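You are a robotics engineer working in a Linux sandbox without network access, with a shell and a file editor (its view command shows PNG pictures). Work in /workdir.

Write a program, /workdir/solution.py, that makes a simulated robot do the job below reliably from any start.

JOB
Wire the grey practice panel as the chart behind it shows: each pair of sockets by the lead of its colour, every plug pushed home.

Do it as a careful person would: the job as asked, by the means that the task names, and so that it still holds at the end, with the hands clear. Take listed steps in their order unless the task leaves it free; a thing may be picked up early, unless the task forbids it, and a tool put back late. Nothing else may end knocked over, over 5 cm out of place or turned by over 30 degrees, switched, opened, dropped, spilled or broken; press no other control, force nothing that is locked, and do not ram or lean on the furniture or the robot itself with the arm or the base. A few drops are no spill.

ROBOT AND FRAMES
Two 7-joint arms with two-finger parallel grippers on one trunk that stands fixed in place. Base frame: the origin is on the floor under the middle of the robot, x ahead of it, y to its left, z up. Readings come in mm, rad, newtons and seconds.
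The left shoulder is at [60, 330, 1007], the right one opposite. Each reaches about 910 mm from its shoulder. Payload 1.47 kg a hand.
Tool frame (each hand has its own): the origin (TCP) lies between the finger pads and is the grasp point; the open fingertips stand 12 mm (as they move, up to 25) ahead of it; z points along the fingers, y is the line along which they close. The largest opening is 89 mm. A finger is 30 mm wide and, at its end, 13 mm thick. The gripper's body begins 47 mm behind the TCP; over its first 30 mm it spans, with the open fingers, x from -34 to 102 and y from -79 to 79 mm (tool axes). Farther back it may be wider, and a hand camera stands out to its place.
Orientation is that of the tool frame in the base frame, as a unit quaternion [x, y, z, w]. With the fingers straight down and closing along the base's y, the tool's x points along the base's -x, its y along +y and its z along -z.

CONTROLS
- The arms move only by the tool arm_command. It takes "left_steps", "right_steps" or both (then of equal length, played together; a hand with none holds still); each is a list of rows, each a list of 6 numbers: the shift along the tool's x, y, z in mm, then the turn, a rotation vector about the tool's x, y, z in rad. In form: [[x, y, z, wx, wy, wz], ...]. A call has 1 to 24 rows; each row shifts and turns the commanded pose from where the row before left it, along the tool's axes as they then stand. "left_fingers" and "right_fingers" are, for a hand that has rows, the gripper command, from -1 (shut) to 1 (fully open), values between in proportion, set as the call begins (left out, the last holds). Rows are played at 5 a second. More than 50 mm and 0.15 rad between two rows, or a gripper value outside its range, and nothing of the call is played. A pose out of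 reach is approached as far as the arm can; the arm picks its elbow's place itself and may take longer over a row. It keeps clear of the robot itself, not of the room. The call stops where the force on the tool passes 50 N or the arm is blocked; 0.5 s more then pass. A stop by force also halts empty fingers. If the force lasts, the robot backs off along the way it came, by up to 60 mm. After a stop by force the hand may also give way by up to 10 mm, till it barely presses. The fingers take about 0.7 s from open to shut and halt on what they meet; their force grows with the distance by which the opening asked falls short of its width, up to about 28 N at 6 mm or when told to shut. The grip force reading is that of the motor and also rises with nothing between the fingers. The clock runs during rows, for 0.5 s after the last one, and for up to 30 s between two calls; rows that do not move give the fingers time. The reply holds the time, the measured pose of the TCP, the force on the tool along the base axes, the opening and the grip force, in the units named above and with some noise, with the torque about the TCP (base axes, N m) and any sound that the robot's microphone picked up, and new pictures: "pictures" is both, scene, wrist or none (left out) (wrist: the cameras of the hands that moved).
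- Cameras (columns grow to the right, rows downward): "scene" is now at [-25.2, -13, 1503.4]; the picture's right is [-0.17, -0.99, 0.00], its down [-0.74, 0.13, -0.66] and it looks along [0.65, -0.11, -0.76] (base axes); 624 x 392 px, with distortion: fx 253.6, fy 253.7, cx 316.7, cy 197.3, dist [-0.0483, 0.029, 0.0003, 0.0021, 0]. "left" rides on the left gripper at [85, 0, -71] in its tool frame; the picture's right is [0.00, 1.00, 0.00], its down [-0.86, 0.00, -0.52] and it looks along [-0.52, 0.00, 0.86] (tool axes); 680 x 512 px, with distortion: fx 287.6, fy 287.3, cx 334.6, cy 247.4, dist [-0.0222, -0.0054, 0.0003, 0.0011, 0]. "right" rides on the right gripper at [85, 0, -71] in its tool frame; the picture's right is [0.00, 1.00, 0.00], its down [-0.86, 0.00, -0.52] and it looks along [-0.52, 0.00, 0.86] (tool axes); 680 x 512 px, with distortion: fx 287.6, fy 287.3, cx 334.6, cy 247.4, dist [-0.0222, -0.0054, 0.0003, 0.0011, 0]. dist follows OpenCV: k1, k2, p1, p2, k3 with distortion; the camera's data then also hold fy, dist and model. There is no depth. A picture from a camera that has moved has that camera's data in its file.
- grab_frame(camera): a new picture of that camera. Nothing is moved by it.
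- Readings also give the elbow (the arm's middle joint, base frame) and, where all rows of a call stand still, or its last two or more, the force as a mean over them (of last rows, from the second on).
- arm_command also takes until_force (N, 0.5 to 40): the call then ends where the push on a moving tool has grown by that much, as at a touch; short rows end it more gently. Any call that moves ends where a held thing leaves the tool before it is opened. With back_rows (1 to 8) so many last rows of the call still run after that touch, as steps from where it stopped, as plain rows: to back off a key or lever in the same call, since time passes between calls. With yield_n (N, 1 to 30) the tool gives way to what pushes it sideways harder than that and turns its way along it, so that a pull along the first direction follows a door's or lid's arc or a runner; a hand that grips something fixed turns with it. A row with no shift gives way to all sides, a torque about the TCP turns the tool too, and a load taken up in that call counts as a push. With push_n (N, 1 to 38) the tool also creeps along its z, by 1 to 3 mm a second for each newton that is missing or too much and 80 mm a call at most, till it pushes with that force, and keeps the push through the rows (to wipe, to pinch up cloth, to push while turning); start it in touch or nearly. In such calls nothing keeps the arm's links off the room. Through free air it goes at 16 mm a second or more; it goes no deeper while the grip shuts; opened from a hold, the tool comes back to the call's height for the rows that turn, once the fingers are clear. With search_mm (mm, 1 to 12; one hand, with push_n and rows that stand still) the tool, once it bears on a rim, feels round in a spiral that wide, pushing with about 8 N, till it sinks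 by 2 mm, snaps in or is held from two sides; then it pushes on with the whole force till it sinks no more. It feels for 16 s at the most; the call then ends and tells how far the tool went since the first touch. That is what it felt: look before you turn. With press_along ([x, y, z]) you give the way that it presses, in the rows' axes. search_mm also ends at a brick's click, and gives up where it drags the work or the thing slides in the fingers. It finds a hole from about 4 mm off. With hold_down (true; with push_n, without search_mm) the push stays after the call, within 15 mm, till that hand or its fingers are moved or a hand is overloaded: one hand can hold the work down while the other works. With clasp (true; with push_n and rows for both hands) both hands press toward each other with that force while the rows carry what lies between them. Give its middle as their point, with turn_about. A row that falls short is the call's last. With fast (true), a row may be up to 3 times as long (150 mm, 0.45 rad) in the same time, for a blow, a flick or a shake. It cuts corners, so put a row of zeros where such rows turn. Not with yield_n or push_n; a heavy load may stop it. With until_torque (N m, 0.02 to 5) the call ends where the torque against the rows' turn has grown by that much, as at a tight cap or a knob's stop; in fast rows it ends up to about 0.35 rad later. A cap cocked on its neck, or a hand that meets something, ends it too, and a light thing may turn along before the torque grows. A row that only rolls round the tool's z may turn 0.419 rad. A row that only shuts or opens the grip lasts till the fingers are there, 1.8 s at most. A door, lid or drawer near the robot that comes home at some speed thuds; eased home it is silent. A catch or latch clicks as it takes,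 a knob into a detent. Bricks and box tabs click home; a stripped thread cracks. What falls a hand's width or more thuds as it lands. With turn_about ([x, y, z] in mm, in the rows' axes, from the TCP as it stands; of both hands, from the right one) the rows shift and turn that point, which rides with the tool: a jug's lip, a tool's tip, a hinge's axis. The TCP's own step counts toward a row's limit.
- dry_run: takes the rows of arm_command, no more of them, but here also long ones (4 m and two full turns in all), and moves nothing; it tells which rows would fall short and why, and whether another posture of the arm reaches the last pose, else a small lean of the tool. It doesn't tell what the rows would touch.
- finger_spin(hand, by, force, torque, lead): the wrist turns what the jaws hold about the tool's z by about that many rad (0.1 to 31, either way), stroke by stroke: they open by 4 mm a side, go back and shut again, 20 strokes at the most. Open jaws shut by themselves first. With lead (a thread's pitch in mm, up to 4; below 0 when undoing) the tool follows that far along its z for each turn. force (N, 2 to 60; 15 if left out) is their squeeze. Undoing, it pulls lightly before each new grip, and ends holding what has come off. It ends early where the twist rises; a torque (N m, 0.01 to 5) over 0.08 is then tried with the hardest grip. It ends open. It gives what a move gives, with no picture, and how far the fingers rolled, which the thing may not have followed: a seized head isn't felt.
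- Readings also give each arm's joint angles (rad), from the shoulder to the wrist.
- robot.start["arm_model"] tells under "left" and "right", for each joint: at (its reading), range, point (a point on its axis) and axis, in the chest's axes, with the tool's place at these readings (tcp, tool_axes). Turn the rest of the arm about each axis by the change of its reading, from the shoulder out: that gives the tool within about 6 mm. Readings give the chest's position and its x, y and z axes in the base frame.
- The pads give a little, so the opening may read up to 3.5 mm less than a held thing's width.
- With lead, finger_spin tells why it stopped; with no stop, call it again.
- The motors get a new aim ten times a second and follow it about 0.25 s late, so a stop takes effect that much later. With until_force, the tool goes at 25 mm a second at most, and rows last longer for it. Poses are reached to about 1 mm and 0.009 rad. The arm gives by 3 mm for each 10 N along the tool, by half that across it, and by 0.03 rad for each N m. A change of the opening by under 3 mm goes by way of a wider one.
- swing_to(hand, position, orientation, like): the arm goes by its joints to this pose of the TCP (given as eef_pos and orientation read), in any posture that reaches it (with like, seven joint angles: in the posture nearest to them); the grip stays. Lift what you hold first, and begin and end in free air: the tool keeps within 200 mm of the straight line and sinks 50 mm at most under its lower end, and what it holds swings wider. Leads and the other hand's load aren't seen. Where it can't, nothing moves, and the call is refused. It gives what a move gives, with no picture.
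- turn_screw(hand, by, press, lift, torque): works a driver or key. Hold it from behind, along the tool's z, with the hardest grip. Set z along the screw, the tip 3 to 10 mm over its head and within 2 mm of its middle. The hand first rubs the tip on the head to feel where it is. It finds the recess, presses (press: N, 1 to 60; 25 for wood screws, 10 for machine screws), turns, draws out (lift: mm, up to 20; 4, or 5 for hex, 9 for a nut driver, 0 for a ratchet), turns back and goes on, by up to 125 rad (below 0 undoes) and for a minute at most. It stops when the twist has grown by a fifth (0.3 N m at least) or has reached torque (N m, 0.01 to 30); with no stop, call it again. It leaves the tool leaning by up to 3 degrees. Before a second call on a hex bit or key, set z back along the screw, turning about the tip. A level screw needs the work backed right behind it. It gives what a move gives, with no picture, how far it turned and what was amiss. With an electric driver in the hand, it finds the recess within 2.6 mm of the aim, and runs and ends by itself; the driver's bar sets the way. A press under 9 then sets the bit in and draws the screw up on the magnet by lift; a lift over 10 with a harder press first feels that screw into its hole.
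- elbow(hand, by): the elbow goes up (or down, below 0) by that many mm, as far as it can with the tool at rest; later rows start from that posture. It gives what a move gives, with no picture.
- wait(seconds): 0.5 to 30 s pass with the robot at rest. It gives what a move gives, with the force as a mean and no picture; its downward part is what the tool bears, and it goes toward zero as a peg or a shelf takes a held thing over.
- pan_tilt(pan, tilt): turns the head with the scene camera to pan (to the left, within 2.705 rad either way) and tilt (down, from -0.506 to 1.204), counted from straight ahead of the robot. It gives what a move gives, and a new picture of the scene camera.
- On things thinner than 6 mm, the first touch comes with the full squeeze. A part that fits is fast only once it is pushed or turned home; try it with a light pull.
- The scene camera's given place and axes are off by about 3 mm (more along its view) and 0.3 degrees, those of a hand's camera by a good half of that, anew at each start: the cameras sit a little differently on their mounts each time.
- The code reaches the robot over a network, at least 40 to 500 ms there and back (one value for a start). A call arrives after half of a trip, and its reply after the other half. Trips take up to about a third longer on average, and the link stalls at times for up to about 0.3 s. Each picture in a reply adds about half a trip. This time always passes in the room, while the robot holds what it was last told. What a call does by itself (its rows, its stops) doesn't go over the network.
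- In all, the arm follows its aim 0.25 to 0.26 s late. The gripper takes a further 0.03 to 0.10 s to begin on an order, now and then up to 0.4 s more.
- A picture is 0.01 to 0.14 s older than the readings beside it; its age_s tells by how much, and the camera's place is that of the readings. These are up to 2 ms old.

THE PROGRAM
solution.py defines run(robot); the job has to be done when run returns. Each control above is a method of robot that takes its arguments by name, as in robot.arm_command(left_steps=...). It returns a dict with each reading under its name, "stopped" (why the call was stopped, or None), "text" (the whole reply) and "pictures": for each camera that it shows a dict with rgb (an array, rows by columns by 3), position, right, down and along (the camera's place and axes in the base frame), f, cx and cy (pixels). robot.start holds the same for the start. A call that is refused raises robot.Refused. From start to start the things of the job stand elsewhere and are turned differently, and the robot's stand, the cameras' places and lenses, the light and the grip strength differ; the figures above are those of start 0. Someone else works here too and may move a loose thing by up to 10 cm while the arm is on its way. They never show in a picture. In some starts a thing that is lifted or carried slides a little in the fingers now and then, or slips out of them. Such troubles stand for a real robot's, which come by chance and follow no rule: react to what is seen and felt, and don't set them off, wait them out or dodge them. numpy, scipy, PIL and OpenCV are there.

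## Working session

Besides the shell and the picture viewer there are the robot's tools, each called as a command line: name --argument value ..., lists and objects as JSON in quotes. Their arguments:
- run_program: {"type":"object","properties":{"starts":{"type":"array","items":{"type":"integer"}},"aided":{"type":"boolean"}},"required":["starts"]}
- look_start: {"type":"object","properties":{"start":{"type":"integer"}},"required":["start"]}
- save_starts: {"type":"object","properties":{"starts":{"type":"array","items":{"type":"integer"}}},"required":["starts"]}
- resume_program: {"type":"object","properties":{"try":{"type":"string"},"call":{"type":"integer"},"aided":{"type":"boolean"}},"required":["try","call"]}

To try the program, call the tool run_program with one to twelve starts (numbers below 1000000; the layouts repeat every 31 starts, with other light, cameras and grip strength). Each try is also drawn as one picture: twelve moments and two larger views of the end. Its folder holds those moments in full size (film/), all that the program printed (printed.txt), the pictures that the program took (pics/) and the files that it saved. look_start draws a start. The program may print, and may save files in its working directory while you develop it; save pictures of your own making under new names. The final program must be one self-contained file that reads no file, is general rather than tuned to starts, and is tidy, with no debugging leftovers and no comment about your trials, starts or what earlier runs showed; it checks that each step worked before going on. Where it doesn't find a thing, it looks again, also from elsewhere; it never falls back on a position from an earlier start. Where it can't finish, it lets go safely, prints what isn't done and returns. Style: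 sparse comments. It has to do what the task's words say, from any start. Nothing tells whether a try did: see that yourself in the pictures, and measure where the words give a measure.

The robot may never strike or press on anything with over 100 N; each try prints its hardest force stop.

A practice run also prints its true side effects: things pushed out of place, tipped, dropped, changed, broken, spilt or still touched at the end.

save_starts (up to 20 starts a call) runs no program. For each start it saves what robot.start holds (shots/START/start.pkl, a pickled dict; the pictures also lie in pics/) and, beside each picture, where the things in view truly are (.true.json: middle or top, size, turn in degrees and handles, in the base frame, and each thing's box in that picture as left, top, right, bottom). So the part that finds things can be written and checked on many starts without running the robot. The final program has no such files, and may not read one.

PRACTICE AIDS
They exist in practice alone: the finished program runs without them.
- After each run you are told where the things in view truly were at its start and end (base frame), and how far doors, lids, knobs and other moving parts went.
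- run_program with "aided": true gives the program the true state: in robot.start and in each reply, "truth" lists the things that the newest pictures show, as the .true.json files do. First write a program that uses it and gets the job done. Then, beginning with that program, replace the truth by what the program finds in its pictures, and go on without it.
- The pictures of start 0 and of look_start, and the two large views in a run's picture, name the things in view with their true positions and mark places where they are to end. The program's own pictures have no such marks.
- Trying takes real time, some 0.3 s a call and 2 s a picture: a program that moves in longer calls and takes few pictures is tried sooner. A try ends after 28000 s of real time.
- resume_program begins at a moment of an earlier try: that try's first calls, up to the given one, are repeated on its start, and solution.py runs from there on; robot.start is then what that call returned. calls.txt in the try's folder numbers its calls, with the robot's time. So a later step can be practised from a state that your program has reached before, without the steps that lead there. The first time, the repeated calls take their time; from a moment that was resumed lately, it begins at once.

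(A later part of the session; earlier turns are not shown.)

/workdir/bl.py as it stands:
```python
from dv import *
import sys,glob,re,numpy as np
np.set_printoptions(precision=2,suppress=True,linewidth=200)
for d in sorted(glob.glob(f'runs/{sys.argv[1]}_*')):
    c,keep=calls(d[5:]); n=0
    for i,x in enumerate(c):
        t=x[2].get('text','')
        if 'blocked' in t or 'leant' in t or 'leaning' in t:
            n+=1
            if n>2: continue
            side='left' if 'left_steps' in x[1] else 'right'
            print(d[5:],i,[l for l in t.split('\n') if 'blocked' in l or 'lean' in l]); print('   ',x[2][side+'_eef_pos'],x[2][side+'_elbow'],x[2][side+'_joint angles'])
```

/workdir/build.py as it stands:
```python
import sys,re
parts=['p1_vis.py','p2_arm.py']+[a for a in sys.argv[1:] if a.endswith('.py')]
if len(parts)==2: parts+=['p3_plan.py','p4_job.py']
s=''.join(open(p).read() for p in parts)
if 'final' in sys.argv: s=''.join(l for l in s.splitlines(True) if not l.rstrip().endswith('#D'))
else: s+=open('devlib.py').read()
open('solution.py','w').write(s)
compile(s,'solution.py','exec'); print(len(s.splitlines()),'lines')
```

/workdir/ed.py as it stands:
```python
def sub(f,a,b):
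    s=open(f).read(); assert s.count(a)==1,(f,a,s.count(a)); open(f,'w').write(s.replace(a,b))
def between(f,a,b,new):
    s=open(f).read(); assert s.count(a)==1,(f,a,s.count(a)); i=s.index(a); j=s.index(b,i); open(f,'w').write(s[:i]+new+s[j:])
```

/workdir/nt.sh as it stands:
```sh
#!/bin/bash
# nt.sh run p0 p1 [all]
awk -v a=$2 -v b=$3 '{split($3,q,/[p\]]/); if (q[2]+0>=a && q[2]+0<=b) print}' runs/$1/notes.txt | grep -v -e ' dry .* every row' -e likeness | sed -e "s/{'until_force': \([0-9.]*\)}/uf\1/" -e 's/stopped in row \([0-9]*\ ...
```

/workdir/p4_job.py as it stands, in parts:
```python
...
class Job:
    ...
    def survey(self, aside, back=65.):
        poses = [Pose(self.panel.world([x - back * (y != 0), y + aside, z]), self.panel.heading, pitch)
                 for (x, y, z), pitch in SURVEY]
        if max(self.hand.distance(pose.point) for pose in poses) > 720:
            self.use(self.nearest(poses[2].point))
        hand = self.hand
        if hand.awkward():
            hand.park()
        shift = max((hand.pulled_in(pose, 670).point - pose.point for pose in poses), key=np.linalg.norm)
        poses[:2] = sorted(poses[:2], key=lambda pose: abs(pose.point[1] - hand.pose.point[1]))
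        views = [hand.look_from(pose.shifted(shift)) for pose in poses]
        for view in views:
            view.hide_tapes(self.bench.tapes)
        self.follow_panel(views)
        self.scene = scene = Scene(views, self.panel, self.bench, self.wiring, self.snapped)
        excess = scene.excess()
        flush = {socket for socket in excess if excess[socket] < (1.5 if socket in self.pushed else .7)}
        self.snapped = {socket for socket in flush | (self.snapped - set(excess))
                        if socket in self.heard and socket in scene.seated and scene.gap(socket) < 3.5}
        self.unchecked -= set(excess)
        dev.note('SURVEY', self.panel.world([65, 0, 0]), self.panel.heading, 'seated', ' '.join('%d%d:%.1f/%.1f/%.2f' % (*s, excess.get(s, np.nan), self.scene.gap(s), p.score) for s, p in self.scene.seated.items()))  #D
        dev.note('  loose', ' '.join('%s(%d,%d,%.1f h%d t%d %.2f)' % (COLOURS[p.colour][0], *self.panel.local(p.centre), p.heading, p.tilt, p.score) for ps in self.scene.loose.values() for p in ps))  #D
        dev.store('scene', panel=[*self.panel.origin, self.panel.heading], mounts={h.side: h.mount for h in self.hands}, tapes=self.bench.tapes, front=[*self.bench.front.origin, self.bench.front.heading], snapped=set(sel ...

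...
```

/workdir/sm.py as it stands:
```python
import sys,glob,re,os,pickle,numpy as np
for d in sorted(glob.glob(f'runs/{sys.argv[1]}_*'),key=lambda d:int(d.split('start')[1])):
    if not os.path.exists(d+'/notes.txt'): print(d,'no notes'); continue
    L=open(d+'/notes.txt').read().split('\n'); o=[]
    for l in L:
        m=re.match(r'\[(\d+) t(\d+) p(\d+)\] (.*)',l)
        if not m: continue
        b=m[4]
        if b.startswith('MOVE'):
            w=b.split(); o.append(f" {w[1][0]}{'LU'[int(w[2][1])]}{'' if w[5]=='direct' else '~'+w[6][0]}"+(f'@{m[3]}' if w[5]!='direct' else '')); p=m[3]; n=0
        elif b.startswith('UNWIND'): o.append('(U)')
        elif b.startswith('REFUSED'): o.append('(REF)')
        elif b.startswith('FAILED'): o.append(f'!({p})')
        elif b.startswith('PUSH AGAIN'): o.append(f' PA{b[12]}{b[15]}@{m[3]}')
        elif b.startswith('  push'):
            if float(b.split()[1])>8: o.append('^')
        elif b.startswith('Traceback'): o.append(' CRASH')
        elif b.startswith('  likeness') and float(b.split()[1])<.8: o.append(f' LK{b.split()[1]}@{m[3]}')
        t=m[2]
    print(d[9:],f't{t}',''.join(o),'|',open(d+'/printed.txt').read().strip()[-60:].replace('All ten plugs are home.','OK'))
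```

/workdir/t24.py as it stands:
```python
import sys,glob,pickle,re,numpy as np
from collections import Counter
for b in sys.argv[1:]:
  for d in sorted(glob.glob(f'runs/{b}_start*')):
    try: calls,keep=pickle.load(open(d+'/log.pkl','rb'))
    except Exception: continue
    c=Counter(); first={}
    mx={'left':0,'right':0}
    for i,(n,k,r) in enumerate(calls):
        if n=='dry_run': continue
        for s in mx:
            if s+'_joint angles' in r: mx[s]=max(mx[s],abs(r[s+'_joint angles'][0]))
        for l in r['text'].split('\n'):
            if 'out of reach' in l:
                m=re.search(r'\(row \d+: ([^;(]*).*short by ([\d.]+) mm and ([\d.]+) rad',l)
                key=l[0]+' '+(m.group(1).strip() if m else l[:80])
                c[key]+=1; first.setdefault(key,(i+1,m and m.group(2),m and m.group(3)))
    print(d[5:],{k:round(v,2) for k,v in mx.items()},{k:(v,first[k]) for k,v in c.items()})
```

```bash
cd /workdir && ./nt.sh 024_start68 52 76 | cut -c1-250 | grep -v loose; echo; ./nt.sh 024_start74 18 34 | cut -c1-200 | grep -v "loose\|order\|swung"
```

```text
[296 p53] SURVEY [629.1 74.2 740. ] 2.92 seated 00:-0.2/-0.5/0.87 12:0.0/-1.5/0.76 03:0.4/-0.6/0.73 10:-0.2/0.5/0.74 01:0.1/-0.2/0.68 14:0.4/-0.6/0.78 02:nan/-0.9/0.77 11:-0.2/-2.0/0.70
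[296 p53] order b []
[297 p53] MOVE blue (0, 4) left direct plug 0.03 [-74.8 184.5 6.5] yaw 18 [(-169, 176), (-127, 83), (-136, -105)]
[300 p54] closer [-0. 0.1 0. ] turn -0.05 pitch 0.00 cost 0.00 0.00 entry [0. 0. 0.] exit [0. 0. 1.] z 766.00 0.93
[304 p54] mv l [480. 251.4 766. ] 18 err [ 0.5 0. -0.8] 0.1 F [-0.6 -0.6 0.8] w 19.90 uf4.0 STOP r4
[305 p54] width 12.70
[305 p54] side [-0. -4. 0.] reach 18.70
[320 p55] hold [-0.9 0.5 0. ] rims 16 [-1. 0.6 0. ]
[322 p55] mv l [561.3 -61.4 789.7] 3 err [-12. -0.2 -1. ] -0.1 F [-2.4 -0.4 1. ] w 12.70 13.00 STOP r17
[322 p55] push 0.04 [23. 0.4 -1. ]
[331 p58] SURVEY [629.1 74.5 740. ] 2.84 seated 00:nan/-0.0/0.82 12:-0.0/-0.5/0.81 03:0.0/-0.5/0.69 10:0.0/-0.7/0.71 01:0.0/0.1/0.68 14:0.1/-0.8/0.70 02:-0.2/-0.0/0.86 11:-0.0/-1.9/0.71 04:0.6/-1.6/0.84
[331 p58] order b []
[332 p58] MOVE blue (1, 3) left direct plug 0.19 [-182.3 49. 6.5] yaw 98 []
[335 p59] closer [-0.1 -0.1 0. ] turn 0.09 pitch 0.00 cost 0.00 0.00 entry [0. 0. 0.] exit [0. 0. 1.] z 766.00 0.82
[339 p59] width 12.80
[339 p59] side [0. 0. 0.] reach 19.50
[346 p60] hold [-0.1 0.8 0. ] rims 27 [ 0. -0.1 0. ]
[350 p60] mv l [623.1 7.2 856.5] 3 err [-11.9 0.2 -0.8] -0.1 F [-2.3 2. 0.8] w 12.80 13.00 STOP r16
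[350 p60] push -0.14 [23.1 0.8 -0.8]
[359 p63] SURVEY [629.1 74.7 740. ] 2.81 seated 00:0.1/-0.6/0.76 12:-0.0/-0.9/0.69 03:0.0/-0.2/0.57 10:-0.0/-1.8/0.57 01:0.1/-0.2/0.74 14:-0.1/-2.2/0.63 02:0.0/-0.3/0.88 11:0.1/-1.1/0.66 04:1.4/-0.7/0.85 13:-0.1/-1.0/0.65
[361 p63] swung left [ 329.5 380.5 1029.9] [-0.182, -0.719, -0.003, 2.471, 0.0, 1.386, -2.279] None .47, 0.003, 1.388, -2.285]|right_elbow: [-91.4, -304.6, 1261.0]|chest position: [0.1, 0.1, 1007.0]|chest axes: [[1.0, 0.0001, 0.0]
[361 p63] PUSH AGAIN (0, 4) 0.03 [0. 0. 0.]
[368 p63] width 12.70
[369 p63] mv r [561.2 -61.1 790.1] 3 err [-12. -0.4 -0.1] -0.1 F [-0.5 0.8 0.3] w 12.70 13.00 STOP r5
[369 p63] push 0.00 [ 0.2 0.2 -0.1]
[378 p66] SURVEY [627.9 73.6 740. ] 2.73 seated 00:-0.3/-0.6/0.74 12:-0.4/-2.0/0.65 03:0.1/-0.2/0.56 10:0.0/-1.1/0.46 01:0.2/-0.3/0.68 14:0.0/-2.6/0.53 02:0.1/-1.0/0.84 11:-0.0/-1.4/0.60 04:1.5/-1.2/0.82 13:-0.3/-1.2/0.67
[378 p66] PUSH AGAIN (0, 4) 0.11 [-4. 0. 0.]
[384 p66] width 12.90
[385 p66] mv r [559.7 -61. 790.6] 3 err [-12.5 -0.5 -1.1] 0.2 F [-0.2 2.5 -0.2] w 12.90 18.00 STOP r6
[385 p66] push 0.55 [ 1. 0.1 -1.1]
[394 p69] SURVEY [627.9 73.6 740. ] 2.73 seated 00:-0.4/-0.6/0.78 12:-0.3/-1.7/0.67 03:-0.3/-0.2/0.52 10:0.1/-1.2/0.53 01:0.2/-0.2/0.68 14:0.2/-2.0/0.52 02:-0.1/-0.5/0.85 11:0.0/-0.7/0.62 04:1.9/-1.1/0.82 13:-0.2/-1.0/0.77
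[394 p69] PUSH AGAIN (0, 4) 0.05 [0. 0. 0.]
[399 p69] width 12.80
[400 p69] mv r [559.8 -61.3 789.8] 3 err [-12.2 -0.2 -1.4] 0.1 F [2.7 3.2 1. ] w 12.80 23.00 STOP r8
[400 p69] push 0.15 [ 2.3 0.4 -1.4]
[409 p72] SURVEY [627.8 73.7 740. ] 2.76 seated 00:-0.7/-1.0/0.79 12:-0.3/-1.2/0.69 03:-0.0/-0.2/0.55 10:0.1/-1.3/0.53 01:0.0/-0.8/0.62 14:0.1/-1.3/0.56 02:-0.0/-0.8/0.84 11:0.1/-1.1/0.62 04:1.4/-1.3/0.86 13:-0.1/-0.9/0.69
[411 p72] swung right [ 329.9 -380.3 1029.5] [-0.178, -0.714, -0.007, 2.468, 0.0, 1.388, -2.276] None 2.468, 0.0, 1.388, -2.276]|right_elbow: [-88.6, -302.9, 1262.5]|chest position: [0.1, 0.1, 1007.0]|chest axes: [[1.0, -0.0001, 0

[64 p18] SURVEY [698.3 -79.4 740. ] 1.21 seated 04:-0.0/0.0/0.81
[67 p18] MOVE blue (1, 3) left shift plug 1.47 [-198.9 52.3 6.5] yaw 85 []
[70 p19] closer [-0.3 -0.1 0. ] turn -0.46 pitch 0.00 cost 0.15 0.69 entry [ 0. 0. 12.4] exit [ 0. 0. 13.4] z 768.80 0.75
[73 p19] width 12.80
[73 p19] spot [-154.8 -108.2 0. ] 1.13
[87 p22] SURVEY [697.4 -79.7 740. ] 1.18 seated 04:0.1/-0.4/0.88
[88 p22] MOVE blue (1, 3) left shift plug 1.47 [-156.9 -96.5 6.5] yaw 63 []
[91 p23] closer [-0. 0. 0.] turn 0.07 pitch 0.00 cost 0.00 0.00 entry [0. 0. 0.] exit [0. 0. 1.] z 766.00 0.85
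[95 p23] width 12.90
[95 p23] spot [-189.8 -120.1 0. ] -58.87
[108 p26] SURVEY [698. -79.6 740. ] 1.15 seated 04:0.0/-1.0/0.89
[109 p26] MOVE blue (1, 3) left shift plug 1.86 [-191.4 -131.9 6.5] yaw 51 []
[112 p27] closer [-0.5 0.6 0. ] turn -0.24 pitch 0.00 cost 0.00 0.00 entry [0. 0. 0.] exit [0. 0. 1.] z 766.00 0.55
[118 p27] width 12.80
[118 p27] spot [-130.4 -96.3 0. ] 1.13
[124 p27] mv l [ 504. -178.7 930. ] 1 err [ 1.2 -0.5 -49.4] 0.0 F [ 1.1 -0.7 -2. ] w 19.40 uf4.0 STOP r4
[126 p27] mv l [ 489.1 -179. 767.5] 1 err [15. 0.7 7.6] 0.1 F [0.4 0.8 2.8] w 28.20 uf4.0 STOP r4
[134 p30] SURVEY [697.4 -79.6 740. ] 1.19 seated 04:0.2/-0.1/0.83
[137 p30] MOVE blue (1, 3) right direct plug 1.09 [-125.9 -83.1 6.5] yaw 19 []
[139 p30] UNWIND right [ 508. -168.3 990.4] [2.149, -0.852, -1.363, 1.902, -0.831, 1.503, -2.515]
[142 p31] closer [-0.1 0.2 0. ] turn -0.23 pitch 0.00 cost 0.91 1.20 entry [-20. -0. 1.2] exit [-45. -0. 2.2] z 768.80 0.75
[147 p31] width 12.80
[147 p31] side [0. 0. 0.] reach 22.90
[155 p32] hold [0.9 1.2 0. ] rims 158 [ 0.9 -0. 0. ]
[159 p32] mv r [ 689.3 -146.9 859.9] 1 err [-12.6 -0.2 -1.2] -0.4 F [-0.7 0.4 0.8] w 12.80 13.00 STOP r15
[159 p32] push 0.61 [22.4 0.1 -1.2]
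```

```bash
cd /workdir && python3 - <<'E'
from ed import *
sub('p4_job.py',"excess[socket] < (1.5 if socket in self.pushed else .7)}","excess[socket] < min(.7 + .8 * self.pushed.count(socket), 2.3)}")
E
grep -n "flush = " p4_job.py; python3 build.py; awk 'length>120 && !/#D/' p4_job.py | wc -l
```

```text
111:        flush = {socket for socket in excess if excess[socket] < min(.7 + .8 * self.pushed.count(socket), 2.3)}
1623 lines
0
```

run_program --starts '[79,80,81,83,84,85,87,88,89,91,92,96]' --aided true

```text
start 79: the program ran to its end; ended at 1083 s after 420 calls; force stops 0; side effects: none; picture: runs/025_start79/film.png
truly, at the start (base frame, mm): blue lead middle [348.0, 199.0, 743.0]; blue plug middle [434.0, 248.0, 746.0], turned -70.0 degrees; blue plug middle [446.0, 215.0, 746.0], turned -70.0 degrees; red lead middle [409.0, 158.0, 743.0]; red plug middle [508.0, 176.0, 746.0], turned -90.0 degrees; red plug middle [508.0, 141.0, 746.0], turned -90.0 degrees; yellow lead middle [406.0, 89.0, 743.0]; yellow plug middle [506.0, 85.0, 746.0], turned -102.0 degrees; yellow plug middle [499.0, 51.0, 746.0], turned -102.0 degrees; orange lead middle [409.0, -20.0, 743.0]; orange plug middle [507.0, 0.0, 746.0], turned -89.0 degrees; orange plug middle [508.0, -35.0, 746.0], turned -89.0 degrees; green lead middle [467.0, -190.0, 743.0]; green plug middle [550.0, -135.0, 746.0], turned -66.0 degrees; green plug middle [565.0, -166.0, 746.0], turned -66.0 degrees; brass spacer middle [378.0, 415.0, 749.0], turned -90.0 degrees
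truly, at the end (base frame, mm): blue lead middle [509.0, 34.0, 782.0]; blue plug middle [622.0, 30.0, 836.0], turned -95.0 degrees; blue plug middle [552.0, -30.0, 770.0], turned -95.0 degrees; red lead middle [536.0, 143.0, 774.0]; red plug middle [629.0, 95.0, 836.0], turned 85.0 degrees; red plug middle [576.0, 233.0, 770.0], turned -95.0 degrees; yellow lead middle [527.0, 60.0, 789.0]; yellow plug middle [616.0, -36.0, 836.0], turned 85.0 degrees; yellow plug middle [570.0, 167.0, 770.0], turned -95.0 degrees; orange lead middle [559.0, 152.0, 785.0]; orange plug middle [558.0, 36.0, 770.0], turned -96.0 degrees; orange plug middle [641.0, 227.0, 836.0], turned -95.0 degrees; green lead middle [526.0, 157.0, 778.0]; green plug middle [564.0, 102.0, 770.0], turned -96.0 degrees; green plug middle [635.0, 161.0, 836.0], turned -95.0 degrees; brass spacer middle [378.0, 415.0, 749.0], turned -90.0 degrees
All ten plugs are home.

start 80: the program ran to its end; ended at 1097 s after 421 calls; force stops 0; side effects: none; picture: runs/025_start80/film.png
truly, at the start (base frame, mm): blue lead middle [447.0, 214.0, 743.0]; blue plug middle [547.0, 214.0, 746.0], turned -100.0 degrees; blue plug middle [541.0, 179.0, 746.0], turned -100.0 degrees; red lead middle [445.0, 66.0, 743.0]; red plug middle [525.0, 127.0, 746.0], turned -62.0 degrees; red plug middle [541.0, 96.0, 746.0], turned -62.0 degrees; yellow lead middle [440.0, -10.0, 744.0]; yellow plug middle [533.0, 35.0, 746.0], turned -69.0 degrees; yellow plug middle [535.0, 4.0, 746.0], turned -72.0 degrees; orange lead middle [467.0, -51.0, 743.0]; orange plug middle [566.0, -43.0, 746.0], turned -92.0 degrees; orange plug middle [563.0, -74.0, 746.0], turned -97.0 degrees; green lead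 middle [610.0, -251.0, 743.0]; green plug middle [687.0, -196.0, 746.0], turned -53.0 degrees; green plug middle [708.0, -223.0, 746.0], turned -53.0 degrees; brass spacer middle [428.0, 365.0, 749.0], turned -90.0 degrees
truly, at the end (base frame, mm): blue lead middle [569.0, 0.0, 792.0]; blue plug middle [607.0, -71.0, 770.0], turned -93.0 degrees; blue plug middle [675.0, -7.0, 836.0], turned 87.0 degrees; red lead middle [577.0, 113.0, 774.0]; red plug middle [619.0, 193.0, 770.0], turned -92.0 degrees; red plug middle [678.0, 58.0, 836.0], turned -93.0 degrees; yellow lead middle [583.0, 16.0, 781.0]; yellow plug middle [672.0, -73.0, 836.0], turned 87.0 degrees; yellow plug middle [616.0, 127.0, 770.0], turned -92.0 degrees; orange lead middle [583.0, 108.0, 781.0]; orange plug middle [684.0, 190.0, 836.0], turned -92.0 degrees; orange plug middle [610.0, -4.0, 770.0], turned -93.0 degrees; green lead middle [572.0, 120.0, 776.0]; green plug middle [613.0, 61.0, 770.0], turned -93.0 degrees; green plug middle [681.0, 124.0, 836.0], turned -93.0 degrees; brass spacer middle [428.0, 365.0, 749.0], turned -90.0 degrees
All ten plugs are home.

start 81: the program ran to its end; ended at 1161 s after 498 calls; force stops 0; side effects: none; picture: runs/025_start81/film.png
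truly, at the start (base frame, mm): blue lead middle [428.0, 220.0, 746.0]; blue plug middle [521.0, 251.0, 747.0], turned 110.0 degrees; blue plug middle [522.0, 209.0, 746.0], turned 78.0 degrees; red lead middle [482.0, 130.0, 743.0]; red plug middle [578.0, 156.0, 746.0], turned -84.0 degrees; red plug middle [583.0, 122.0, 746.0], turned -86.0 degrees; yellow lead middle [478.0, 69.0, 743.0]; yellow plug middle [578.0, 63.0, 746.0], turned -104.0 degrees; yellow plug middle [569.0, 29.0, 746.0], turned -104.0 degrees; orange lead middle [567.0, -141.0, 743.0]; orange plug middle [667.0, -143.0, 746.0], turned -101.0 degrees; orange plug middle [660.0, -177.0, 746.0], turned -101.0 degrees; green lead middle [480.0, -43.0, 743.0]; green plug middle [580.0, -54.0, 746.0], turned -107.0 degrees; green plug middle [569.0, -88.0, 746.0], turned -107.0 degrees
truly, at the end (base frame, mm): blue lead middle [584.0, 8.0, 782.0]; blue plug middle [688.0, 8.0, 836.0], turned -89.0 degrees; blue plug middle [625.0, -59.0, 770.0], turned 91.0 degrees; red lead middle [573.0, 120.0, 788.0]; red plug middle [620.0, 205.0, 770.0], turned 91.0 degrees; red plug middle [687.0, 74.0, 836.0], turned -89.0 degrees; yellow lead middle [593.0, 26.0, 784.0]; yellow plug middle [690.0, -58.0, 836.0], turned 91.0 degrees; yellow plug middle [620.0, 139.0, 770.0], turned -89.0 degrees; orange lead middle [607.0, 94.0, 816.0]; orange plug middle [685.0, 206.0, 836.0], turned 91.0 degrees; orange plug middle [623.0, 7.0, 770.0], turned -89.0 degrees; green lead middle [584.0, 124.0, 773.0]; green plug middle [622.0, 73.0, 770.0], turned -89.0 degrees; green plug middle [686.0, 140.0, 836.0], turned -89.0 degrees; brass spacer middle [428.0, 365.0, 749.0], turned -90.0 degrees
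All ten plugs are home.

start 83: the program ran to its end; ended at 1105 s after 465 calls; force stops 0; side effects: none; picture: runs/025_start83/film.png
truly, at the start (base frame, mm): blue lead middle [393.0, 137.0, 743.0]; blue plug middle [492.0, 155.0, 746.0], turned -90.0 degrees; blue plug middle [492.0, 120.0, 746.0], turned -90.0 degrees; red lead middle [456.0, 67.0, 743.0]; red plug middle [555.0, 81.0, 746.0], turned -92.0 degrees; red plug middle [554.0, 46.0, 746.0], turned -92.0 degrees; yellow lead middle [427.0, 10.0, 743.0]; yellow plug middle [526.0, -4.0, 746.0], turned -108.0 degrees; yellow plug middle [515.0, -37.0, 746.0], turned -108.0 degrees; orange lead middle [441.0, -122.0, 743.0]; orange plug middle [539.0, -100.0, 746.0], turned -87.0 degrees; orange plug middle [540.0, -135.0, 746.0], turned -87.0 degrees; green lead middle [444.0, -195.0, 743.0]; green plug middle [544.0, -197.0, 746.0], turned -101.0 degrees; green plug middle [537.0, -231.0, 746.0], turned -101.0 degrees; brass spacer middle [428.0, 315.0, 749.0], turned -90.0 degrees
truly, at the end (base frame, mm): blue lead middle [575.0, -43.0, 799.0]; blue plug middle [607.0, -107.0, 770.0], turned -93.0 degrees; blue plug middle [676.0, -44.0, 836.0], turned 87.0 degrees; red lead middle [588.0, 73.0, 778.0]; red plug middle [679.0, 21.0, 836.0], turned -93.0 degrees; red plug middle [621.0, 157.0, 770.0], turned -93.0 degrees; yellow lead middle [579.0, -19.0, 787.0]; yellow plug middle [672.0, -110.0, 836.0], turned 87.0 degrees; yellow plug middle [617.0, 91.0, 770.0], turned -93.0 degrees; orange lead middle [608.0, 74.0, 789.0]; orange plug middle [611.0, -41.0, 770.0], turned -94.0 degrees; orange plug middle [686.0, 153.0, 836.0], turned -92.0 degrees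; green lead middle [592.0, 32.0, 824.0]; green plug middle [682.0, 87.0, 836.0], turned 87.0 degrees; green plug middle [614.0, 25.0, 770.0], turned -93.0 degrees; brass spacer middle [428.0, 370.0, 749.0], turned -90.0 degrees
All ten plugs are home.

start 84: the program ran to its end; ended at 1272 s after 565 calls; force stops 0; side effects: none; picture: runs/025_start84/film.png
truly, at the start (base frame, mm): blue lead middle [443.0, 138.0, 743.0]; blue plug middle [542.0, 138.0, 746.0], turned -100.0 degrees; blue plug middle [536.0, 103.0, 746.0], turned -100.0 degrees; red lead middle [436.0, 11.0, 743.0]; red plug middle [535.0, 26.0, 746.0], turned -92.0 degrees; red plug middle [534.0, -9.0, 746.0], turned -92.0 degrees; yellow lead middle [439.0, -59.0, 743.0]; yellow plug middle [539.0, -51.0, 746.0], turned -96.0 degrees; yellow plug middle [535.0, -86.0, 746.0], turned -96.0 degrees; orange lead middle [464.0, -159.0, 743.0]; orange plug middle [558.0, -123.0, 746.0], turned -80.0 degrees; orange plug middle [564.0, -158.0, 746.0], turned -80.0 degrees; green lead middle [436.0, -245.0, 743.0]; green plug middle [531.0, -215.0, 746.0], turned -83.0 degrees; green plug middle [536.0, -249.0, 746.0], turned -83.0 degrees; brass spacer middle [428.0, 265.0, 749.0], turned -90.0 degrees
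truly, at the end (base frame, mm): blue lead middle [564.0, -145.0, 797.0]; blue plug middle [675.0, -127.0, 836.0], turned -94.0 degrees; blue plug middle [605.0, -188.0, 770.0], turned -94.0 degrees; red lead middle [582.0, -5.0, 771.0]; red plug middle [624.0, 75.0, 770.0], turned -94.0 degrees; red plug middle [679.0, -61.0, 836.0], turned -94.0 degrees; yellow lead middle [579.0, -99.0, 792.0]; yellow plug middle [670.0, -193.0, 836.0], turned 86.0 degrees; yellow plug middle [619.0, 9.0, 770.0], turned -94.0 degrees; orange lead middle [596.0, -26.0, 789.0]; orange plug middle [689.0, 70.0, 836.0], turned 87.0 degrees; orange plug middle [610.0, -122.0, 770.0], turned 85.0 degrees; green lead middle [571.0, 6.0, 782.0]; green plug middle [684.0, 5.0, 836.0], turned -94.0 degrees; green plug middle [615.0, -56.0, 770.0], turned -94.0 degrees; brass spacer middle [428.0, 320.0, 749.0], turned -90.0 degrees
All ten plugs are home.

start 85: the program ran to its end; ended at 856 s after 352 calls; force stops 0; side effects: none; picture: runs/025_start85/film.png
truly, at the start (base frame, mm): blue lead middle [477.0, 101.0, 743.0]; blue plug middle [577.0, 109.0, 746.0], turned -95.0 degrees; blue plug middle [574.0, 74.0, 746.0], turned -95.0 degrees; red lead middle [469.0, 31.0, 743.0]; red plug middle [559.0, -14.0, 746.0], turned -126.0 degrees; red plug middle [539.0, -42.0, 746.0], turned -126.0 degrees; yellow lead middle [462.0, -112.0, 743.0]; yellow plug middle [561.0, -105.0, 746.0], turned -96.0 degrees; yellow plug middle [558.0, -139.0, 746.0], turned -96.0 degrees; orange lead middle [412.0, -207.0, 743.0]; orange plug middle [512.0, -195.0, 746.0], turned -93.0 degrees; orange plug middle [510.0, -230.0, 746.0], turned -93.0 degrees; green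 lead middle [448.0, -338.0, 743.0]; green plug middle [536.0, -290.0, 746.0], turned -72.0 degrees; green plug middle [547.0, -324.0, 746.0], turned -72.0 degrees; brass spacer middle [428.0, 215.0, 749.0], turned -90.0 degrees
truly, at the end (base frame, mm): blue lead middle [573.0, -221.0, 795.0]; blue plug middle [681.0, -194.0, 836.0], turned -91.0 degrees; blue plug middle [615.0, -260.0, 770.0], turned -91.0 degrees; red lead middle [581.0, -92.0, 788.0]; red plug middle [682.0, -128.0, 836.0], turned 89.0 degrees; red plug middle [619.0, 4.0, 770.0], turned -91.0 degrees; yellow lead middle [582.0, -171.0, 790.0]; yellow plug middle [680.0, -260.0, 836.0], turned 89.0 degrees; yellow plug middle [618.0, -62.0, 770.0], turned -91.0 degrees; orange lead middle [579.0, -82.0, 793.0]; orange plug middle [684.0, 4.0, 836.0], turned -91.0 degrees; orange plug middle [616.0, -193.0, 770.0], turned -91.0 degrees; green lead middle [606.0, -68.0, 806.0]; green plug middle [617.0, -127.0, 770.0], turned -91.0 degrees; green plug middle [683.0, -62.0, 836.0], turned 89.0 degrees; camera foot middle [468.0, 385.0, 773.0], turned -90.0 degrees
All ten plugs are home.

start 87: the program ran to its end; ended at 922 s after 359 calls; force stops 0; side effects: none; picture: runs/025_start87/film.png
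truly, at the start (base frame, mm): blue lead middle [461.0, 157.0, 743.0]; blue plug middle [558.0, 180.0, 746.0], turned -87.0 degrees; blue plug middle [560.0, 145.0, 746.0], turned -87.0 degrees; red lead middle [418.0, -11.0, 744.0]; red plug middle [507.0, 35.0, 746.0], turned -70.0 degrees; red plug middle [516.0, 1.0, 746.0], turned -73.0 degrees; yellow lead middle [419.0, -62.0, 743.0]; yellow plug middle [518.0, -62.0, 746.0], turned -99.0 degrees; yellow plug middle [512.0, -97.0, 746.0], turned -101.0 degrees; orange lead middle [396.0, -156.0, 743.0]; orange plug middle [496.0, -147.0, 746.0], turned -95.0 degrees; orange plug middle [493.0, -181.0, 746.0], turned -95.0 degrees; green lead middle [421.0, -286.0, 743.0]; green plug middle [519.0, -265.0, 746.0], turned -88.0 degrees; green plug middle [520.0, -300.0, 746.0], turned -88.0 degrees; brass spacer middle [378.0, 265.0, 749.0], turned -90.0 degrees
truly, at the end (base frame, mm): blue lead middle [533.0, -126.0, 792.0]; blue plug middle [557.0, -197.0, 770.0], turned -94.0 degrees; blue plug middle [627.0, -136.0, 836.0], turned 86.0 degrees; red lead middle [535.0, -17.0, 779.0]; red plug middle [632.0, -70.0, 836.0], turned 86.0 degrees; red plug middle [576.0, 66.0, 770.0], turned -94.0 degrees; yellow lead middle [536.0, -109.0, 782.0]; yellow plug middle [622.0, -201.0, 836.0], turned 86.0 degrees; yellow plug middle [572.0, 1.0, 770.0], turned -94.0 degrees; orange lead middle [536.0, -18.0, 783.0]; orange plug middle [641.0, 62.0, 836.0], turned -94.0 degrees; orange plug middle [562.0, -131.0, 770.0], turned -94.0 degrees; green lead middle [522.0, -1.0, 784.0]; green plug middle [637.0, -4.0, 836.0], turned -94.0 degrees; green plug middle [567.0, -65.0, 770.0], turned -94.0 degrees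; brass spacer middle [378.0, 320.0, 749.0], turned -90.0 degrees
All ten plugs are home.

start 88: the program ran to its end; ended at 1001 s after 423 calls; force stops 0; side effects: none; picture: runs/025_start88/film.png
truly, at the start (base frame, mm): blue lead middle [446.0, 169.0, 743.0]; blue plug middle [545.0, 163.0, 746.0], turned -103.0 degrees; blue plug middle [537.0, 129.0, 746.0], turned -103.0 degrees; red lead middle [431.0, 102.0, 743.0]; red plug middle [529.0, 82.0, 746.0], turned -112.0 degrees; red plug middle [517.0, 49.0, 746.0], turned -112.0 degrees; yellow lead middle [427.0, -1.0, 743.0]; yellow plug middle [527.0, -9.0, 746.0], turned -105.0 degrees; yellow plug middle [518.0, -43.0, 746.0], turned -105.0 degrees; orange lead middle [451.0, -106.0, 743.0]; orange plug middle [549.0, -86.0, 746.0], turned -88.0 degrees; orange plug middle [550.0, -121.0, 746.0], turned -88.0 degrees; green lead middle [462.0, -175.0, 743.0]; green plug middle [562.0, -172.0, 746.0], turned -99.0 degrees; green plug middle [557.0, -207.0, 746.0], turned -99.0 degrees; brass spacer middle [428.0, 315.0, 749.0], turned -90.0 degrees
truly, at the end (base frame, mm): blue lead middle [588.0, -97.0, 810.0]; blue plug middle [615.0, -110.0, 770.0], turned -92.0 degrees; blue plug middle [682.0, -47.0, 836.0], turned 88.0 degrees; red lead middle [593.0, 71.0, 788.0]; red plug middle [684.0, 19.0, 836.0], turned -92.0 degrees; red plug middle [624.0, 153.0, 770.0], turned -92.0 degrees; yellow lead middle [584.0, -20.0, 797.0]; yellow plug middle [679.0, -113.0, 836.0], turned 88.0 degrees; yellow plug middle [622.0, 87.0, 770.0], turned -92.0 degrees; orange lead middle [591.0, 67.0, 779.0]; orange plug middle [617.0, -44.0, 770.0], turned -92.0 degrees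; orange plug middle [689.0, 151.0, 836.0], turned 89.0 degrees; green lead middle [575.0, 72.0, 780.0]; green plug middle [619.0, 22.0, 770.0], turned -92.0 degrees; green plug middle [687.0, 85.0, 836.0], turned -92.0 degrees; brass spacer middle [428.0, 370.0, 749.0], turned -90.0 degrees
All ten plugs are home.

start 89: the program ran to its end; ended at 832 s after 341 calls; force stops 0; side effects: none; picture: runs/025_start89/film.png
truly, at the start (base frame, mm): blue lead middle [437.0, 79.0, 743.0]; blue plug middle [524.0, 126.0, 746.0], turned -71.0 degrees; blue plug middle [535.0, 93.0, 746.0], turned -71.0 degrees; red lead middle [401.0, -76.0, 743.0]; red plug middle [486.0, -22.0, 746.0], turned -67.0 degrees; red plug middle [499.0, -55.0, 746.0], turned -67.0 degrees; yellow lead middle [397.0, -136.0, 743.0]; yellow plug middle [491.0, -101.0, 746.0], turned -79.0 degrees; yellow plug middle [497.0, -135.0, 746.0], turned -79.0 degrees; orange lead middle [356.0, -191.0, 743.0]; orange plug middle [455.0, -182.0, 746.0], turned -95.0 degrees; orange plug middle [452.0, -217.0, 746.0], turned -95.0 degrees; green lead middle [479.0, -361.0, 743.0]; green plug middle [578.0, -342.0, 746.0], turned -89.0 degrees; green plug middle [578.0, -377.0, 746.0], turned -89.0 degrees; notched side plate middle [567.0, -540.0, 771.0], turned -90.0 degrees
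truly, at the end (base frame, mm): blue lead middle [510.0, -219.0, 793.0]; blue plug middle [618.0, -197.0, 836.0], turned -95.0 degrees; blue plug middle [548.0, -257.0, 770.0], turned -95.0 degrees; red lead middle [522.0, -68.0, 776.0]; red plug middle [570.0, 6.0, 770.0], turned -95.0 degrees; red plug middle [624.0, -131.0, 836.0], turned -95.0 degrees; yellow lead middle [523.0, -167.0, 781.0]; yellow plug middle [565.0, -60.0, 770.0], turned -94.0 degrees; yellow plug middle [612.0, -262.0, 836.0], turned -95.0 degrees; orange lead middle [530.0, -80.0, 792.0]; orange plug middle [553.0, -191.0, 770.0], turned -95.0 degrees; orange plug middle [635.0, 1.0, 836.0], turned 85.0 degrees; green lead middle [513.0, -63.0, 787.0]; green plug middle [629.0, -65.0, 836.0], turned -95.0 degrees; green plug middle [559.0, -125.0, 770.0], turned -95.0 degrees; camera foot middle [418.0, 385.0, 773.0], turned -90.0 degrees
All ten plugs are home.

start 91: the program ran to its end; ended at 1184 s after 464 calls; force stops 0; side effects: none; picture: runs/025_start91/film.png
truly, at the start (base frame, mm): blue lead middle [444.0, 114.0, 743.0]; blue plug middle [541.0, 138.0, 746.0], turned -87.0 degrees; blue plug middle [543.0, 103.0, 746.0], turned -87.0 degrees; red lead middle [410.0, 12.0, 743.0]; red plug middle [512.0, 39.0, 746.0], turned -77.0 degrees; red plug middle [503.0, 15.0, 746.0], turned -74.0 degrees; yellow lead middle [426.0, -77.0, 747.0]; yellow plug middle [521.0, -47.0, 746.0], turned 111.0 degrees; yellow plug middle [521.0, -84.0, 747.0], turned 83.0 degrees; orange lead middle [456.0, -145.0, 743.0]; orange plug middle [554.0, -125.0, 746.0], turned -89.0 degrees; orange plug middle [555.0, -160.0, 746.0], turned -89.0 degrees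; green lead middle [496.0, -281.0, 743.0]; green plug middle [594.0, -266.0, 746.0], turned -92.0 degrees; green plug middle [593.0, -301.0, 746.0], turned -92.0 degrees; brass spacer middle [428.0, 265.0, 749.0], turned -90.0 degrees
truly, at the end (base frame, mm): blue lead middle [594.0, -118.0, 822.0]; blue plug middle [608.0, -148.0, 770.0], turned -89.0 degrees; blue plug middle [672.0, -81.0, 836.0], turned 90.0 degrees; red lead middle [575.0, 18.0, 783.0]; red plug middle [671.0, -15.0, 836.0], turned 91.0 degrees; red plug middle [604.0, 116.0, 770.0], turned -89.0 degrees; yellow lead middle [584.0, -57.0, 788.0]; yellow plug middle [673.0, -147.0, 836.0], turned -96.0 degrees; yellow plug middle [605.0, 50.0, 770.0], turned 91.0 degrees; orange lead middle [573.0, 31.0, 782.0]; orange plug middle [669.0, 117.0, 836.0], turned -89.0 degrees; orange plug middle [607.0, -82.0, 770.0], turned -90.0 degrees; green lead middle [559.0, 40.0, 812.0]; green plug middle [606.0, -16.0, 770.0], turned -89.0 degrees; green plug middle [670.0, 51.0, 836.0], turned 91.0 degrees; brass spacer middle [428.0, 320.0, 749.0], turned -90.0 degrees
All ten plugs are home.

start 92: the program ran to its end; ended at 1138 s after 455 calls; force stops 0; side effects: none; picture: runs/025_start92/film.png
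truly, at the start (base frame, mm): blue lead middle [458.0, 204.0, 743.0]; blue plug middle [556.0, 186.0, 746.0], turned -111.0 degrees; blue plug middle [544.0, 153.0, 746.0], turned -111.0 degrees; red lead middle [436.0, 70.0, 743.0]; red plug middle [535.0, 80.0, 746.0], turned -94.0 degrees; red plug middle [533.0, 45.0, 746.0], turned -94.0 degrees; yellow lead middle [444.0, -48.0, 743.0]; yellow plug middle [535.0, -7.0, 746.0], turned -76.0 degrees; yellow plug middle [544.0, -41.0, 746.0], turned -76.0 degrees; orange lead middle [444.0, -107.0, 743.0]; orange plug middle [540.0, -80.0, 746.0], turned -84.0 degrees; orange plug middle [544.0, -115.0, 746.0], turned -84.0 degrees; green lead middle [429.0, -164.0, 743.0]; green plug middle [528.0, -178.0, 746.0], turned -109.0 degrees; green plug middle [517.0, -211.0, 746.0], turned -109.0 degrees; brass spacer middle [428.0, 315.0, 749.0], turned -90.0 degrees
truly, at the end (base frame, mm): blue lead middle [573.0, -116.0, 793.0]; blue plug middle [675.0, -75.0, 836.0], turned -86.0 degrees; blue plug middle [614.0, -145.0, 770.0], turned -86.0 degrees; red lead middle [572.0, 22.0, 784.0]; red plug middle [670.0, -9.0, 836.0], turned 94.0 degrees; red plug middle [597.0, 118.0, 770.0], turned -86.0 degrees; yellow lead middle [603.0, -58.0, 787.0]; yellow plug middle [679.0, -141.0, 836.0], turned -86.0 degrees; yellow plug middle [601.0, 52.0, 770.0], turned -86.0 degrees; orange lead middle [564.0, 29.0, 790.0]; orange plug middle [661.0, 123.0, 836.0], turned -86.0 degrees; orange plug middle [610.0, -79.0, 770.0], turned -87.0 degrees; green lead middle [551.0, 41.0, 811.0]; green plug middle [605.0, -13.0, 770.0], turned -86.0 degrees; green plug middle [666.0, 57.0, 836.0], turned 94.0 degrees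; track bed middle [478.0, -455.0, 779.0], turned -90.0 degrees
All ten plugs are home.

start 96: the program ran to its end; ended at 904 s after 363 calls; force stops 0; side effects: none; picture: runs/025_start96/film.png
truly, at the start (base frame, mm): blue lead middle [439.0, 113.0, 743.0]; blue plug middle [533.0, 80.0, 746.0], turned -120.0 degrees; blue plug middle [516.0, 49.0, 746.0], turned -120.0 degrees; red lead middle [388.0, -37.0, 743.0]; red plug middle [489.0, -32.0, 746.0], turned -97.0 degrees; red plug middle [484.0, -66.0, 746.0], turned -97.0 degrees; yellow lead middle [374.0, -152.0, 744.0]; yellow plug middle [470.0, -110.0, 746.0], turned -77.0 degrees; yellow plug middle [468.0, -145.0, 746.0], turned -70.0 degrees; orange lead middle [379.0, -201.0, 744.0]; orange plug middle [473.0, -190.0, 746.0], turned -94.0 degrees; orange plug middle [482.0, -215.0, 746.0], turned -90.0 degrees; green lead middle [349.0, -308.0, 743.0]; green plug middle [440.0, -266.0, 746.0], turned -75.0 degrees; green plug middle [449.0, -300.0, 746.0], turned -75.0 degrees; brass spacer middle [378.0, 215.0, 749.0], turned -90.0 degrees
truly, at the end (base frame, mm): blue lead middle [538.0, -230.0, 789.0]; blue plug middle [578.0, -294.0, 770.0], turned -90.0 degrees; blue plug middle [644.0, -228.0, 836.0], turned 90.0 degrees; red lead middle [538.0, -109.0, 776.0]; red plug middle [580.0, -30.0, 770.0], turned -90.0 degrees; red plug middle [644.0, -162.0, 836.0], turned -90.0 degrees; yellow lead middle [545.0, -205.0, 787.0]; yellow plug middle [580.0, -96.0, 770.0], turned -90.0 degrees; yellow plug middle [643.0, -294.0, 836.0], turned -91.0 degrees; orange lead middle [547.0, -119.0, 792.0]; orange plug middle [579.0, -228.0, 770.0], turned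 -91.0 degrees; orange plug middle [645.0, -30.0, 836.0], turned 90.0 degrees; green lead middle [541.0, -131.0, 794.0]; green plug middle [645.0, -96.0, 836.0], turned -91.0 degrees; green plug middle [579.0, -162.0, 770.0], turned -90.0 degrees; camera foot middle [418.0, 385.0, 773.0], turned -90.0 degrees
All ten plugs are home.
```

```bash
cd /workdir; python3 sm.py 025; python3 bl.py 025; python3 t24.py 025 | cut -c1-200
```

```text
start79 t1083  rL rU!(18) rU yL yU oL oU~p@42 oU bL bU gL gU | OK
start80 t1097  rL yL rU~c@29 rU~p@33 rU yU oL oU bL bU gL^^ gU | OK
start81 t1161  yL yU rL!(23) rL!(27) rL!(31) rL~c@35 gL gU bL bU rL~c@59!(59) rL~c@64!(64) rL~c@68 rL rU oL^^ oU | OK
start83 t1105  rL rU!(18) rU~c@22 rU yL yU^^ oL oU~p@48 oU bL bU gL gU | OK
start84 t1272  rL rU yL yU oL~p@33 oL~c@37!(37) oL~c@41!(41) oL~c@46 oL!(50) oL!(54) oL!(58) oL!(62) oL oU bL bU gL~p@86(U) gL^ gU | OK
start85 t856  yL yU rL^^ rU oL oU gL gU bL bU | OK
start87 t922  rL rU yL yU oL oU gL gU bL~p@53 bL bU | OK
start88 t1001  bL bU~p@18 bU(U) rL oL rU~c@40!(40) rU~c@44 rU oU yL yU LK0.77@68 gL LK0.77@73 gU | OK
start89 t832  yL yU rL rU oL oU bL bU gL gU | OK
start91 t1184  rL!(13) rL rU yL yU oL!(38) bL bU~p@51 bU(U) oL oU gL~p@71 gL gU | OK
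start92 t1138  yL yU~p@18 yU!(22) yU rL rU oL oU gL~p@52 gL gU bL~p@66 bL bU | OK
start96 t904  yL yU~p@18 yU rL rU LK0.79@38 oL oU gL gU bL bU | OK
025_start79 {'left': 2.58, 'right': 2.07} {}
025_start80 {'left': 2.53, 'right': 2.21} {'l the arm is stretched': (1, (80, '16.0', '0.035'))}
025_start81 {'left': 2.69, 'right': 0.82} {'r the arm is stretched': (2, (89, '18.0', '0.035'))}
025_start83 {'left': 2.46, 'right': 2.48} {'r the arm is stretched': (1, (221, '20.0', '0.035'))}
025_start84 {'left': 2.4, 'right': 2.2} {'l the arm is stretched': (2, (34, '8.0', '0.0')), 'r joint 4 at its end': (14, (294, '34.0', '0.0'))}
025_start85 {'left': 0.78, 'right': 2.42} {'l the arm is stretched': (3, (29, '18.0', '0.035'))}
025_start87 {'left': 0.84, 'right': 2.13} {'l the arm is stretched': (3, (201, '18.0', '0.035')), 'r joint 7 at its end': (2, (207, '36.0', '0.0'))}
025_start88 {'left': 2.52, 'right': 2.41} {'r the arm is stretched': (1, (120, '16.0', '0.0'))}
025_start89 {'left': 2.02, 'right': 2.18} {'l the arm is stretched': (1, (31, '8.0', '0.0'))}
025_start91 {'left': 0.64, 'right': 2.41} {'l the arm is stretched': (2, (372, '17.0', '0.035'))}
025_start92 {'left': 0.69, 'right': 1.32} {'l the arm is stretched': (3, (269, '11.0', '0.017'))}
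025_start96 {'left': 0.91, 'right': 2.23} {'l the arm is stretched': (3, (29, '10.0', '0.017'))}
```

```bash
cd /workdir && ./nt.sh 025_start84 30 68 | cut -c1-230 | grep -v "order\|swung\|SURVEY"
```

```text
[143 p30] hold [-2.9 -1.2 0. ] rims 92 [ 0.1 -0.7 0. ]
[145 p30] mv r [ 675.8 -193.2 856.9] -4 err [-11.8 0.9 -1.1] -0.2 F [-0.9 -0.6 -0.5] w 12.70 13.00 STOP r16
[145 p30] push -0.19 [23.2 0.1 -1.1]
[154 p33] loose o(-64,-71,5.8 h9 t0 0.94) o(-55,-105,5.7 h10 t0 0.92) g(-84,-164,5.9 h7 t0 0.87) g(-77,-198,5.6 h6 t0 0.86) b(-98,189,5.3 h-8 t0 0.90) b(-102,154,5.4 h-9 t0 0.89)
[155 p33] dry right right hand would fall short: row 8 (row 8: the arm is stretched; short by 8.0 mm and 0.0 rad; another posture of the arm reaches the last pose)
[156 p33] dry right right hand would fall short: row 8 (row 8: the arm is stretched; short by 8.0 mm and 0.0 rad; another posture of the arm reaches the last pose)
[159 p33] dry left left hand would fall short: row 7, 8 (row 7: the arm is stretched; short by 33.0 mm and 0.0 rad; another posture of the arm reaches the last pose)
[160 p33] dry left left hand would fall short: row 7, 8 (row 7: the arm is stretched; short by 12.0 mm and 0.0 rad; another posture of the arm reaches the last pose)
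[161 p33] MOVE orange (0, 3) right shift plug 1.24 [ -64. -107.2 6.5] yaw 10 []
[164 p34] closer [-0.3 -0.1 0. ] turn 0.04 pitch 0.00 cost 0.11 0.11 entry [-4. 0. 4.] exit [-29. -0. 5.] z 766.00 0.92
[168 p34] width 12.70
[168 p34] spot [-153.9 -59.3 0. ] -4.07
[173 p34] mv r [ 469.1 -106.5 766.2] -4 err [ 0.1 0.1 12.3] 0.1 F [ 0.8 -0.5 1.7] w 12.70 uf4.0 STOP r3
[182 p37] loose o(-134,-67,5.8 h-17 t0 0.64) o(-142,-47,7.0 h9 t0 0.52) g(-77,-198,6.0 h6 t0 0.88) g(-84,-164,5.8 h6 t0 0.87) b(-98,188,5.9 h-9 t0 0.90) b(-102,153,5.8 h-8 t0 0.90)
[183 p37] MOVE orange (0, 3) right shift cable 1.65 [-213.1 -44.4 1.3] yaw -24 []
[186 p38] closer [0.1 0.1 0.1] turn -0.26 pitch 0.00 cost 0.11 0.10 entry [0. 0. 0.] exit [0. 0. 1.] z 765.30 None
[190 p38] mv r [410.8 -87.3 765.3] -25 err [0.1 0.6 3.3] 0.2 F [-0.1 0.3 1.2] w 19.90 uf4.0 STOP r3
[191 p38] width 0.00
[192 p38] FAILED
[200 p41] loose o(-133,-68,5.9 h-20 t0 0.70) o(-141,-46,7.3 h7 t0 0.54) g(-77,-198,6.5 h6 t0 0.88) g(-84,-163,6.5 h6 t0 0.86) b(-102,153,6.4 h-9 t0 0.89) b(-98,188,6.0 h-8 t0 0.89)
[201 p41] MOVE orange (0, 3) right shift cable 1.62 [-215.7 -59.3 3.8] yaw 1 []
[204 p42] closer [14.2 13.7 -2. ] turn -30.33 pitch 0.00 cost 0.11 0.06 entry [0. 0. 0.] exit [0. 0. 1.] z 765.30 None
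[208 p43] closer [ 0.1 -0.1 0. ] turn 0.18 pitch 0.00 cost 0.06 0.05 entry [0. 0. 0.] exit [0. 0. 1.] z 765.30 None
[212 p43] mv r [421.6 -88.5 765.3] -29 err [0.4 0.2 3.4] 0.1 F [-1. -0.3 1.2] w 20.10 uf4.0 STOP r3
[213 p43] width 0.80
[214 p43] FAILED
[222 p46] loose o(-136,-74,6.2 h-27 t0 0.64) o(-140,-54,6.7 h-3 t0 0.48) g(-84,-164,5.8 h6 t0 0.89) g(-77,-198,5.7 h6 t0 0.89) b(-102,153,6.0 h-9 t0 0.92) b(-99,188,6.2 h-9 t0 0.91)
[223 p46] MOVE orange (0, 3) right shift cable 1.69 [-229.1 -52. 2.5] yaw -9 []
[226 p47] closer [0.1 0.1 0.1] turn -0.08 pitch 0.00 cost 0.18 0.20 entry [0. 0. 0.] exit [0. 0. 1.] z 765.30 None
[230 p47] width 3.50
[230 p47] spot [-153.8 -119.3 0. ] -9.29
[243 p50] loose o(-62,-105,6.2 h-11 t0 0.67) o(-77,-84,7.7 h25 t-4 0.59) g(-77,-198,6.0 h6 t0 0.89) g(-84,-164,6.3 h6 t0 0.87) b(-99,188,6.3 h-8 t0 0.89) b(-102,153,6.2 h-9 t0 0.89)
[244 p50] MOVE orange (0, 3) right direct plug 1.78 [-84.6 -88.8 8.3] yaw 26 [(-173, -69), (-126, 148), (-137, -39)]
[247 p51] closer [ 0.1 -0. -0.2] turn -0.69 pitch -4.60 cost 1.49 1.62 entry [ 0. 0. 13.7] exit [-25. -0. 14.7] z 770.36 0.58
[250 p51] mv r [ 536.4 -137.3 770.4] 25 err [-0.1 0.1 7.6] 0.0 F [-1. 0.8 0.9] w 20.00 uf4.0 STOP r4
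[250 p51] FAILED
[258 p54] loose o(-62,-104,6.0 h-11 t0 0.70) o(-77,-83,6.8 h27 t-1 0.59) g(-77,-198,5.8 h6 t0 0.90) g(-84,-164,5.8 h7 t0 0.88) b(-102,153,5.8 h-9 t0 0.91) b(-98,188,5.7 h-9 t0 0.90)
[259 p54] MOVE orange (0, 3) right direct plug 1.66 [ -71. -103.5 6.5] yaw -11 [(-163, -91), (-127, 149), (-137, -39)]
[262 p55] closer [-0.1 -0. 0. ] turn 0.02 pitch 0.00 cost 1.57 1.59 entry [ 0. 0. 14.] exit [-15. 0. 15.] z 766.00 0.70
[267 p55] mv r [ 547.7 -159.3 766. ] -11 err [ 0.5 1. 12. ] -0.0 F [ 0.4 -0.8 0.8] w 20.00 uf4.0 STOP r4
[267 p55] FAILED
[277 p58] loose o(-62,-107,6.0 h-13 t0 0.78) o(-77,-82,6.8 h29 t0 0.69) g(-84,-164,5.7 h6 t0 0.90) g(-77,-198,5.6 h6 t0 0.89) b(-98,188,5.9 h-8 t0 0.91) b(-102,153,5.9 h-9 t0 0.90)
[278 p58] MOVE orange (0, 3) right direct plug 1.17 [ -71.1 -106.5 6.5] yaw -14 [(-164, -96), (-126, 149), (-137, -39)]
[281 p59] closer [-0.3 0.1 0. ] turn -0.09 pitch 0.00 cost 0.45 0.45 entry [ 0. 0. 14.1] exit [-10. 0. 15.1] z 766.00 0.79
[284 p59] width 13.20
[284 p59] side [ 0. 12. 0.] reach 19.90
[302 p59] spot [-153.6 -59.5 0. ] -4.07
[304 p59] FAILED
[313 p62] loose o(-132,127,6.4 h-69 t0 0.94) o(-191,143,7.6 h-138 t0 0.93)
[314 p62] dry right right hand would fall short: row 1, 2, 3, 4, 5, 6, 7, 8, 9, 10 (row 1: joint 4 at its end (1 is at the shoulder); short by 51.0 mm and 0.541 rad; anot
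[316 p62] MOVE orange (0, 3) left direct plug 0.77 [-135.8 134.8 6.5] yaw 290 [(-169, 195), (-127, 148), (-137, -39)]
[320 p63] closer [ 0.4 -0.1 0. ] turn -0.10 pitch 0.00 cost 0.00 0.20 entry [-4. 0. 4.] exit [-29. -0. 5.] z 766.00 0.93
[325 p63] mv l [497.9 83.5 766. ] 290 err [-1.3 2.8 5.1] 0.0 F [-0.1 0.1 0.2] w 19.70 uf4.0 STOP r4
[325 p63] FAILED
[335 p66] loose o(-133,126,6.1 h-70 t0 0.91) o(-187,142,6.9 h-135 t0 0.87) g(-77,-197,5.8 h6 t0 0.88) g(-84,-163,5.8 h5 t-1 0.87) b(-98,189,5.9 h-9 t0 0.90) b(-100,156,6.3 h-7 t0 0.89)
[338 p66] dry right right hand would fall short: row 7, 8, 9, 10, 11 (row 7: the arm is stretched; short by 28.0 mm and 0.0 rad; another posture of the arm reaches the la
[339 p66] MOVE orange (0, 3) left direct plug 0.74 [-182.3 148.5 6.5] yaw 224 [(-204, 227), (-126, 148), (-137, -39)]
[343 p67] closer [-0. 0. 0.] turn 0.11 pitch 0.00 cost 0.15 0.15 entry [0. 0. 0.] exit [0. 0. 1.] z 768.80 0.89
[346 p67] mv l [455.8 103. 768.8] 224 err [-0.8 0.6 -0.3] 0.1 F [-0.8 -0.2 2.1] w 19.80 uf4.0 STOP r4
[347 p67] width 12.80
[347 p67] side [0. 0. 0.] reach 22.10
[361 p68] hold [-1.1 0.5 0.2] rims 48 [0. 0.7 0. ]
[363 p68] mv l [ 614.1 -123.1 792.9] -4 err [-11.7 1.1 -1.4] -0.2 F [ 0.3 -2.3 -2.3] w 12.80 13.00 STOP r16
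[363 p68] push -0.23 [23.2 0.3 -1.4]
```

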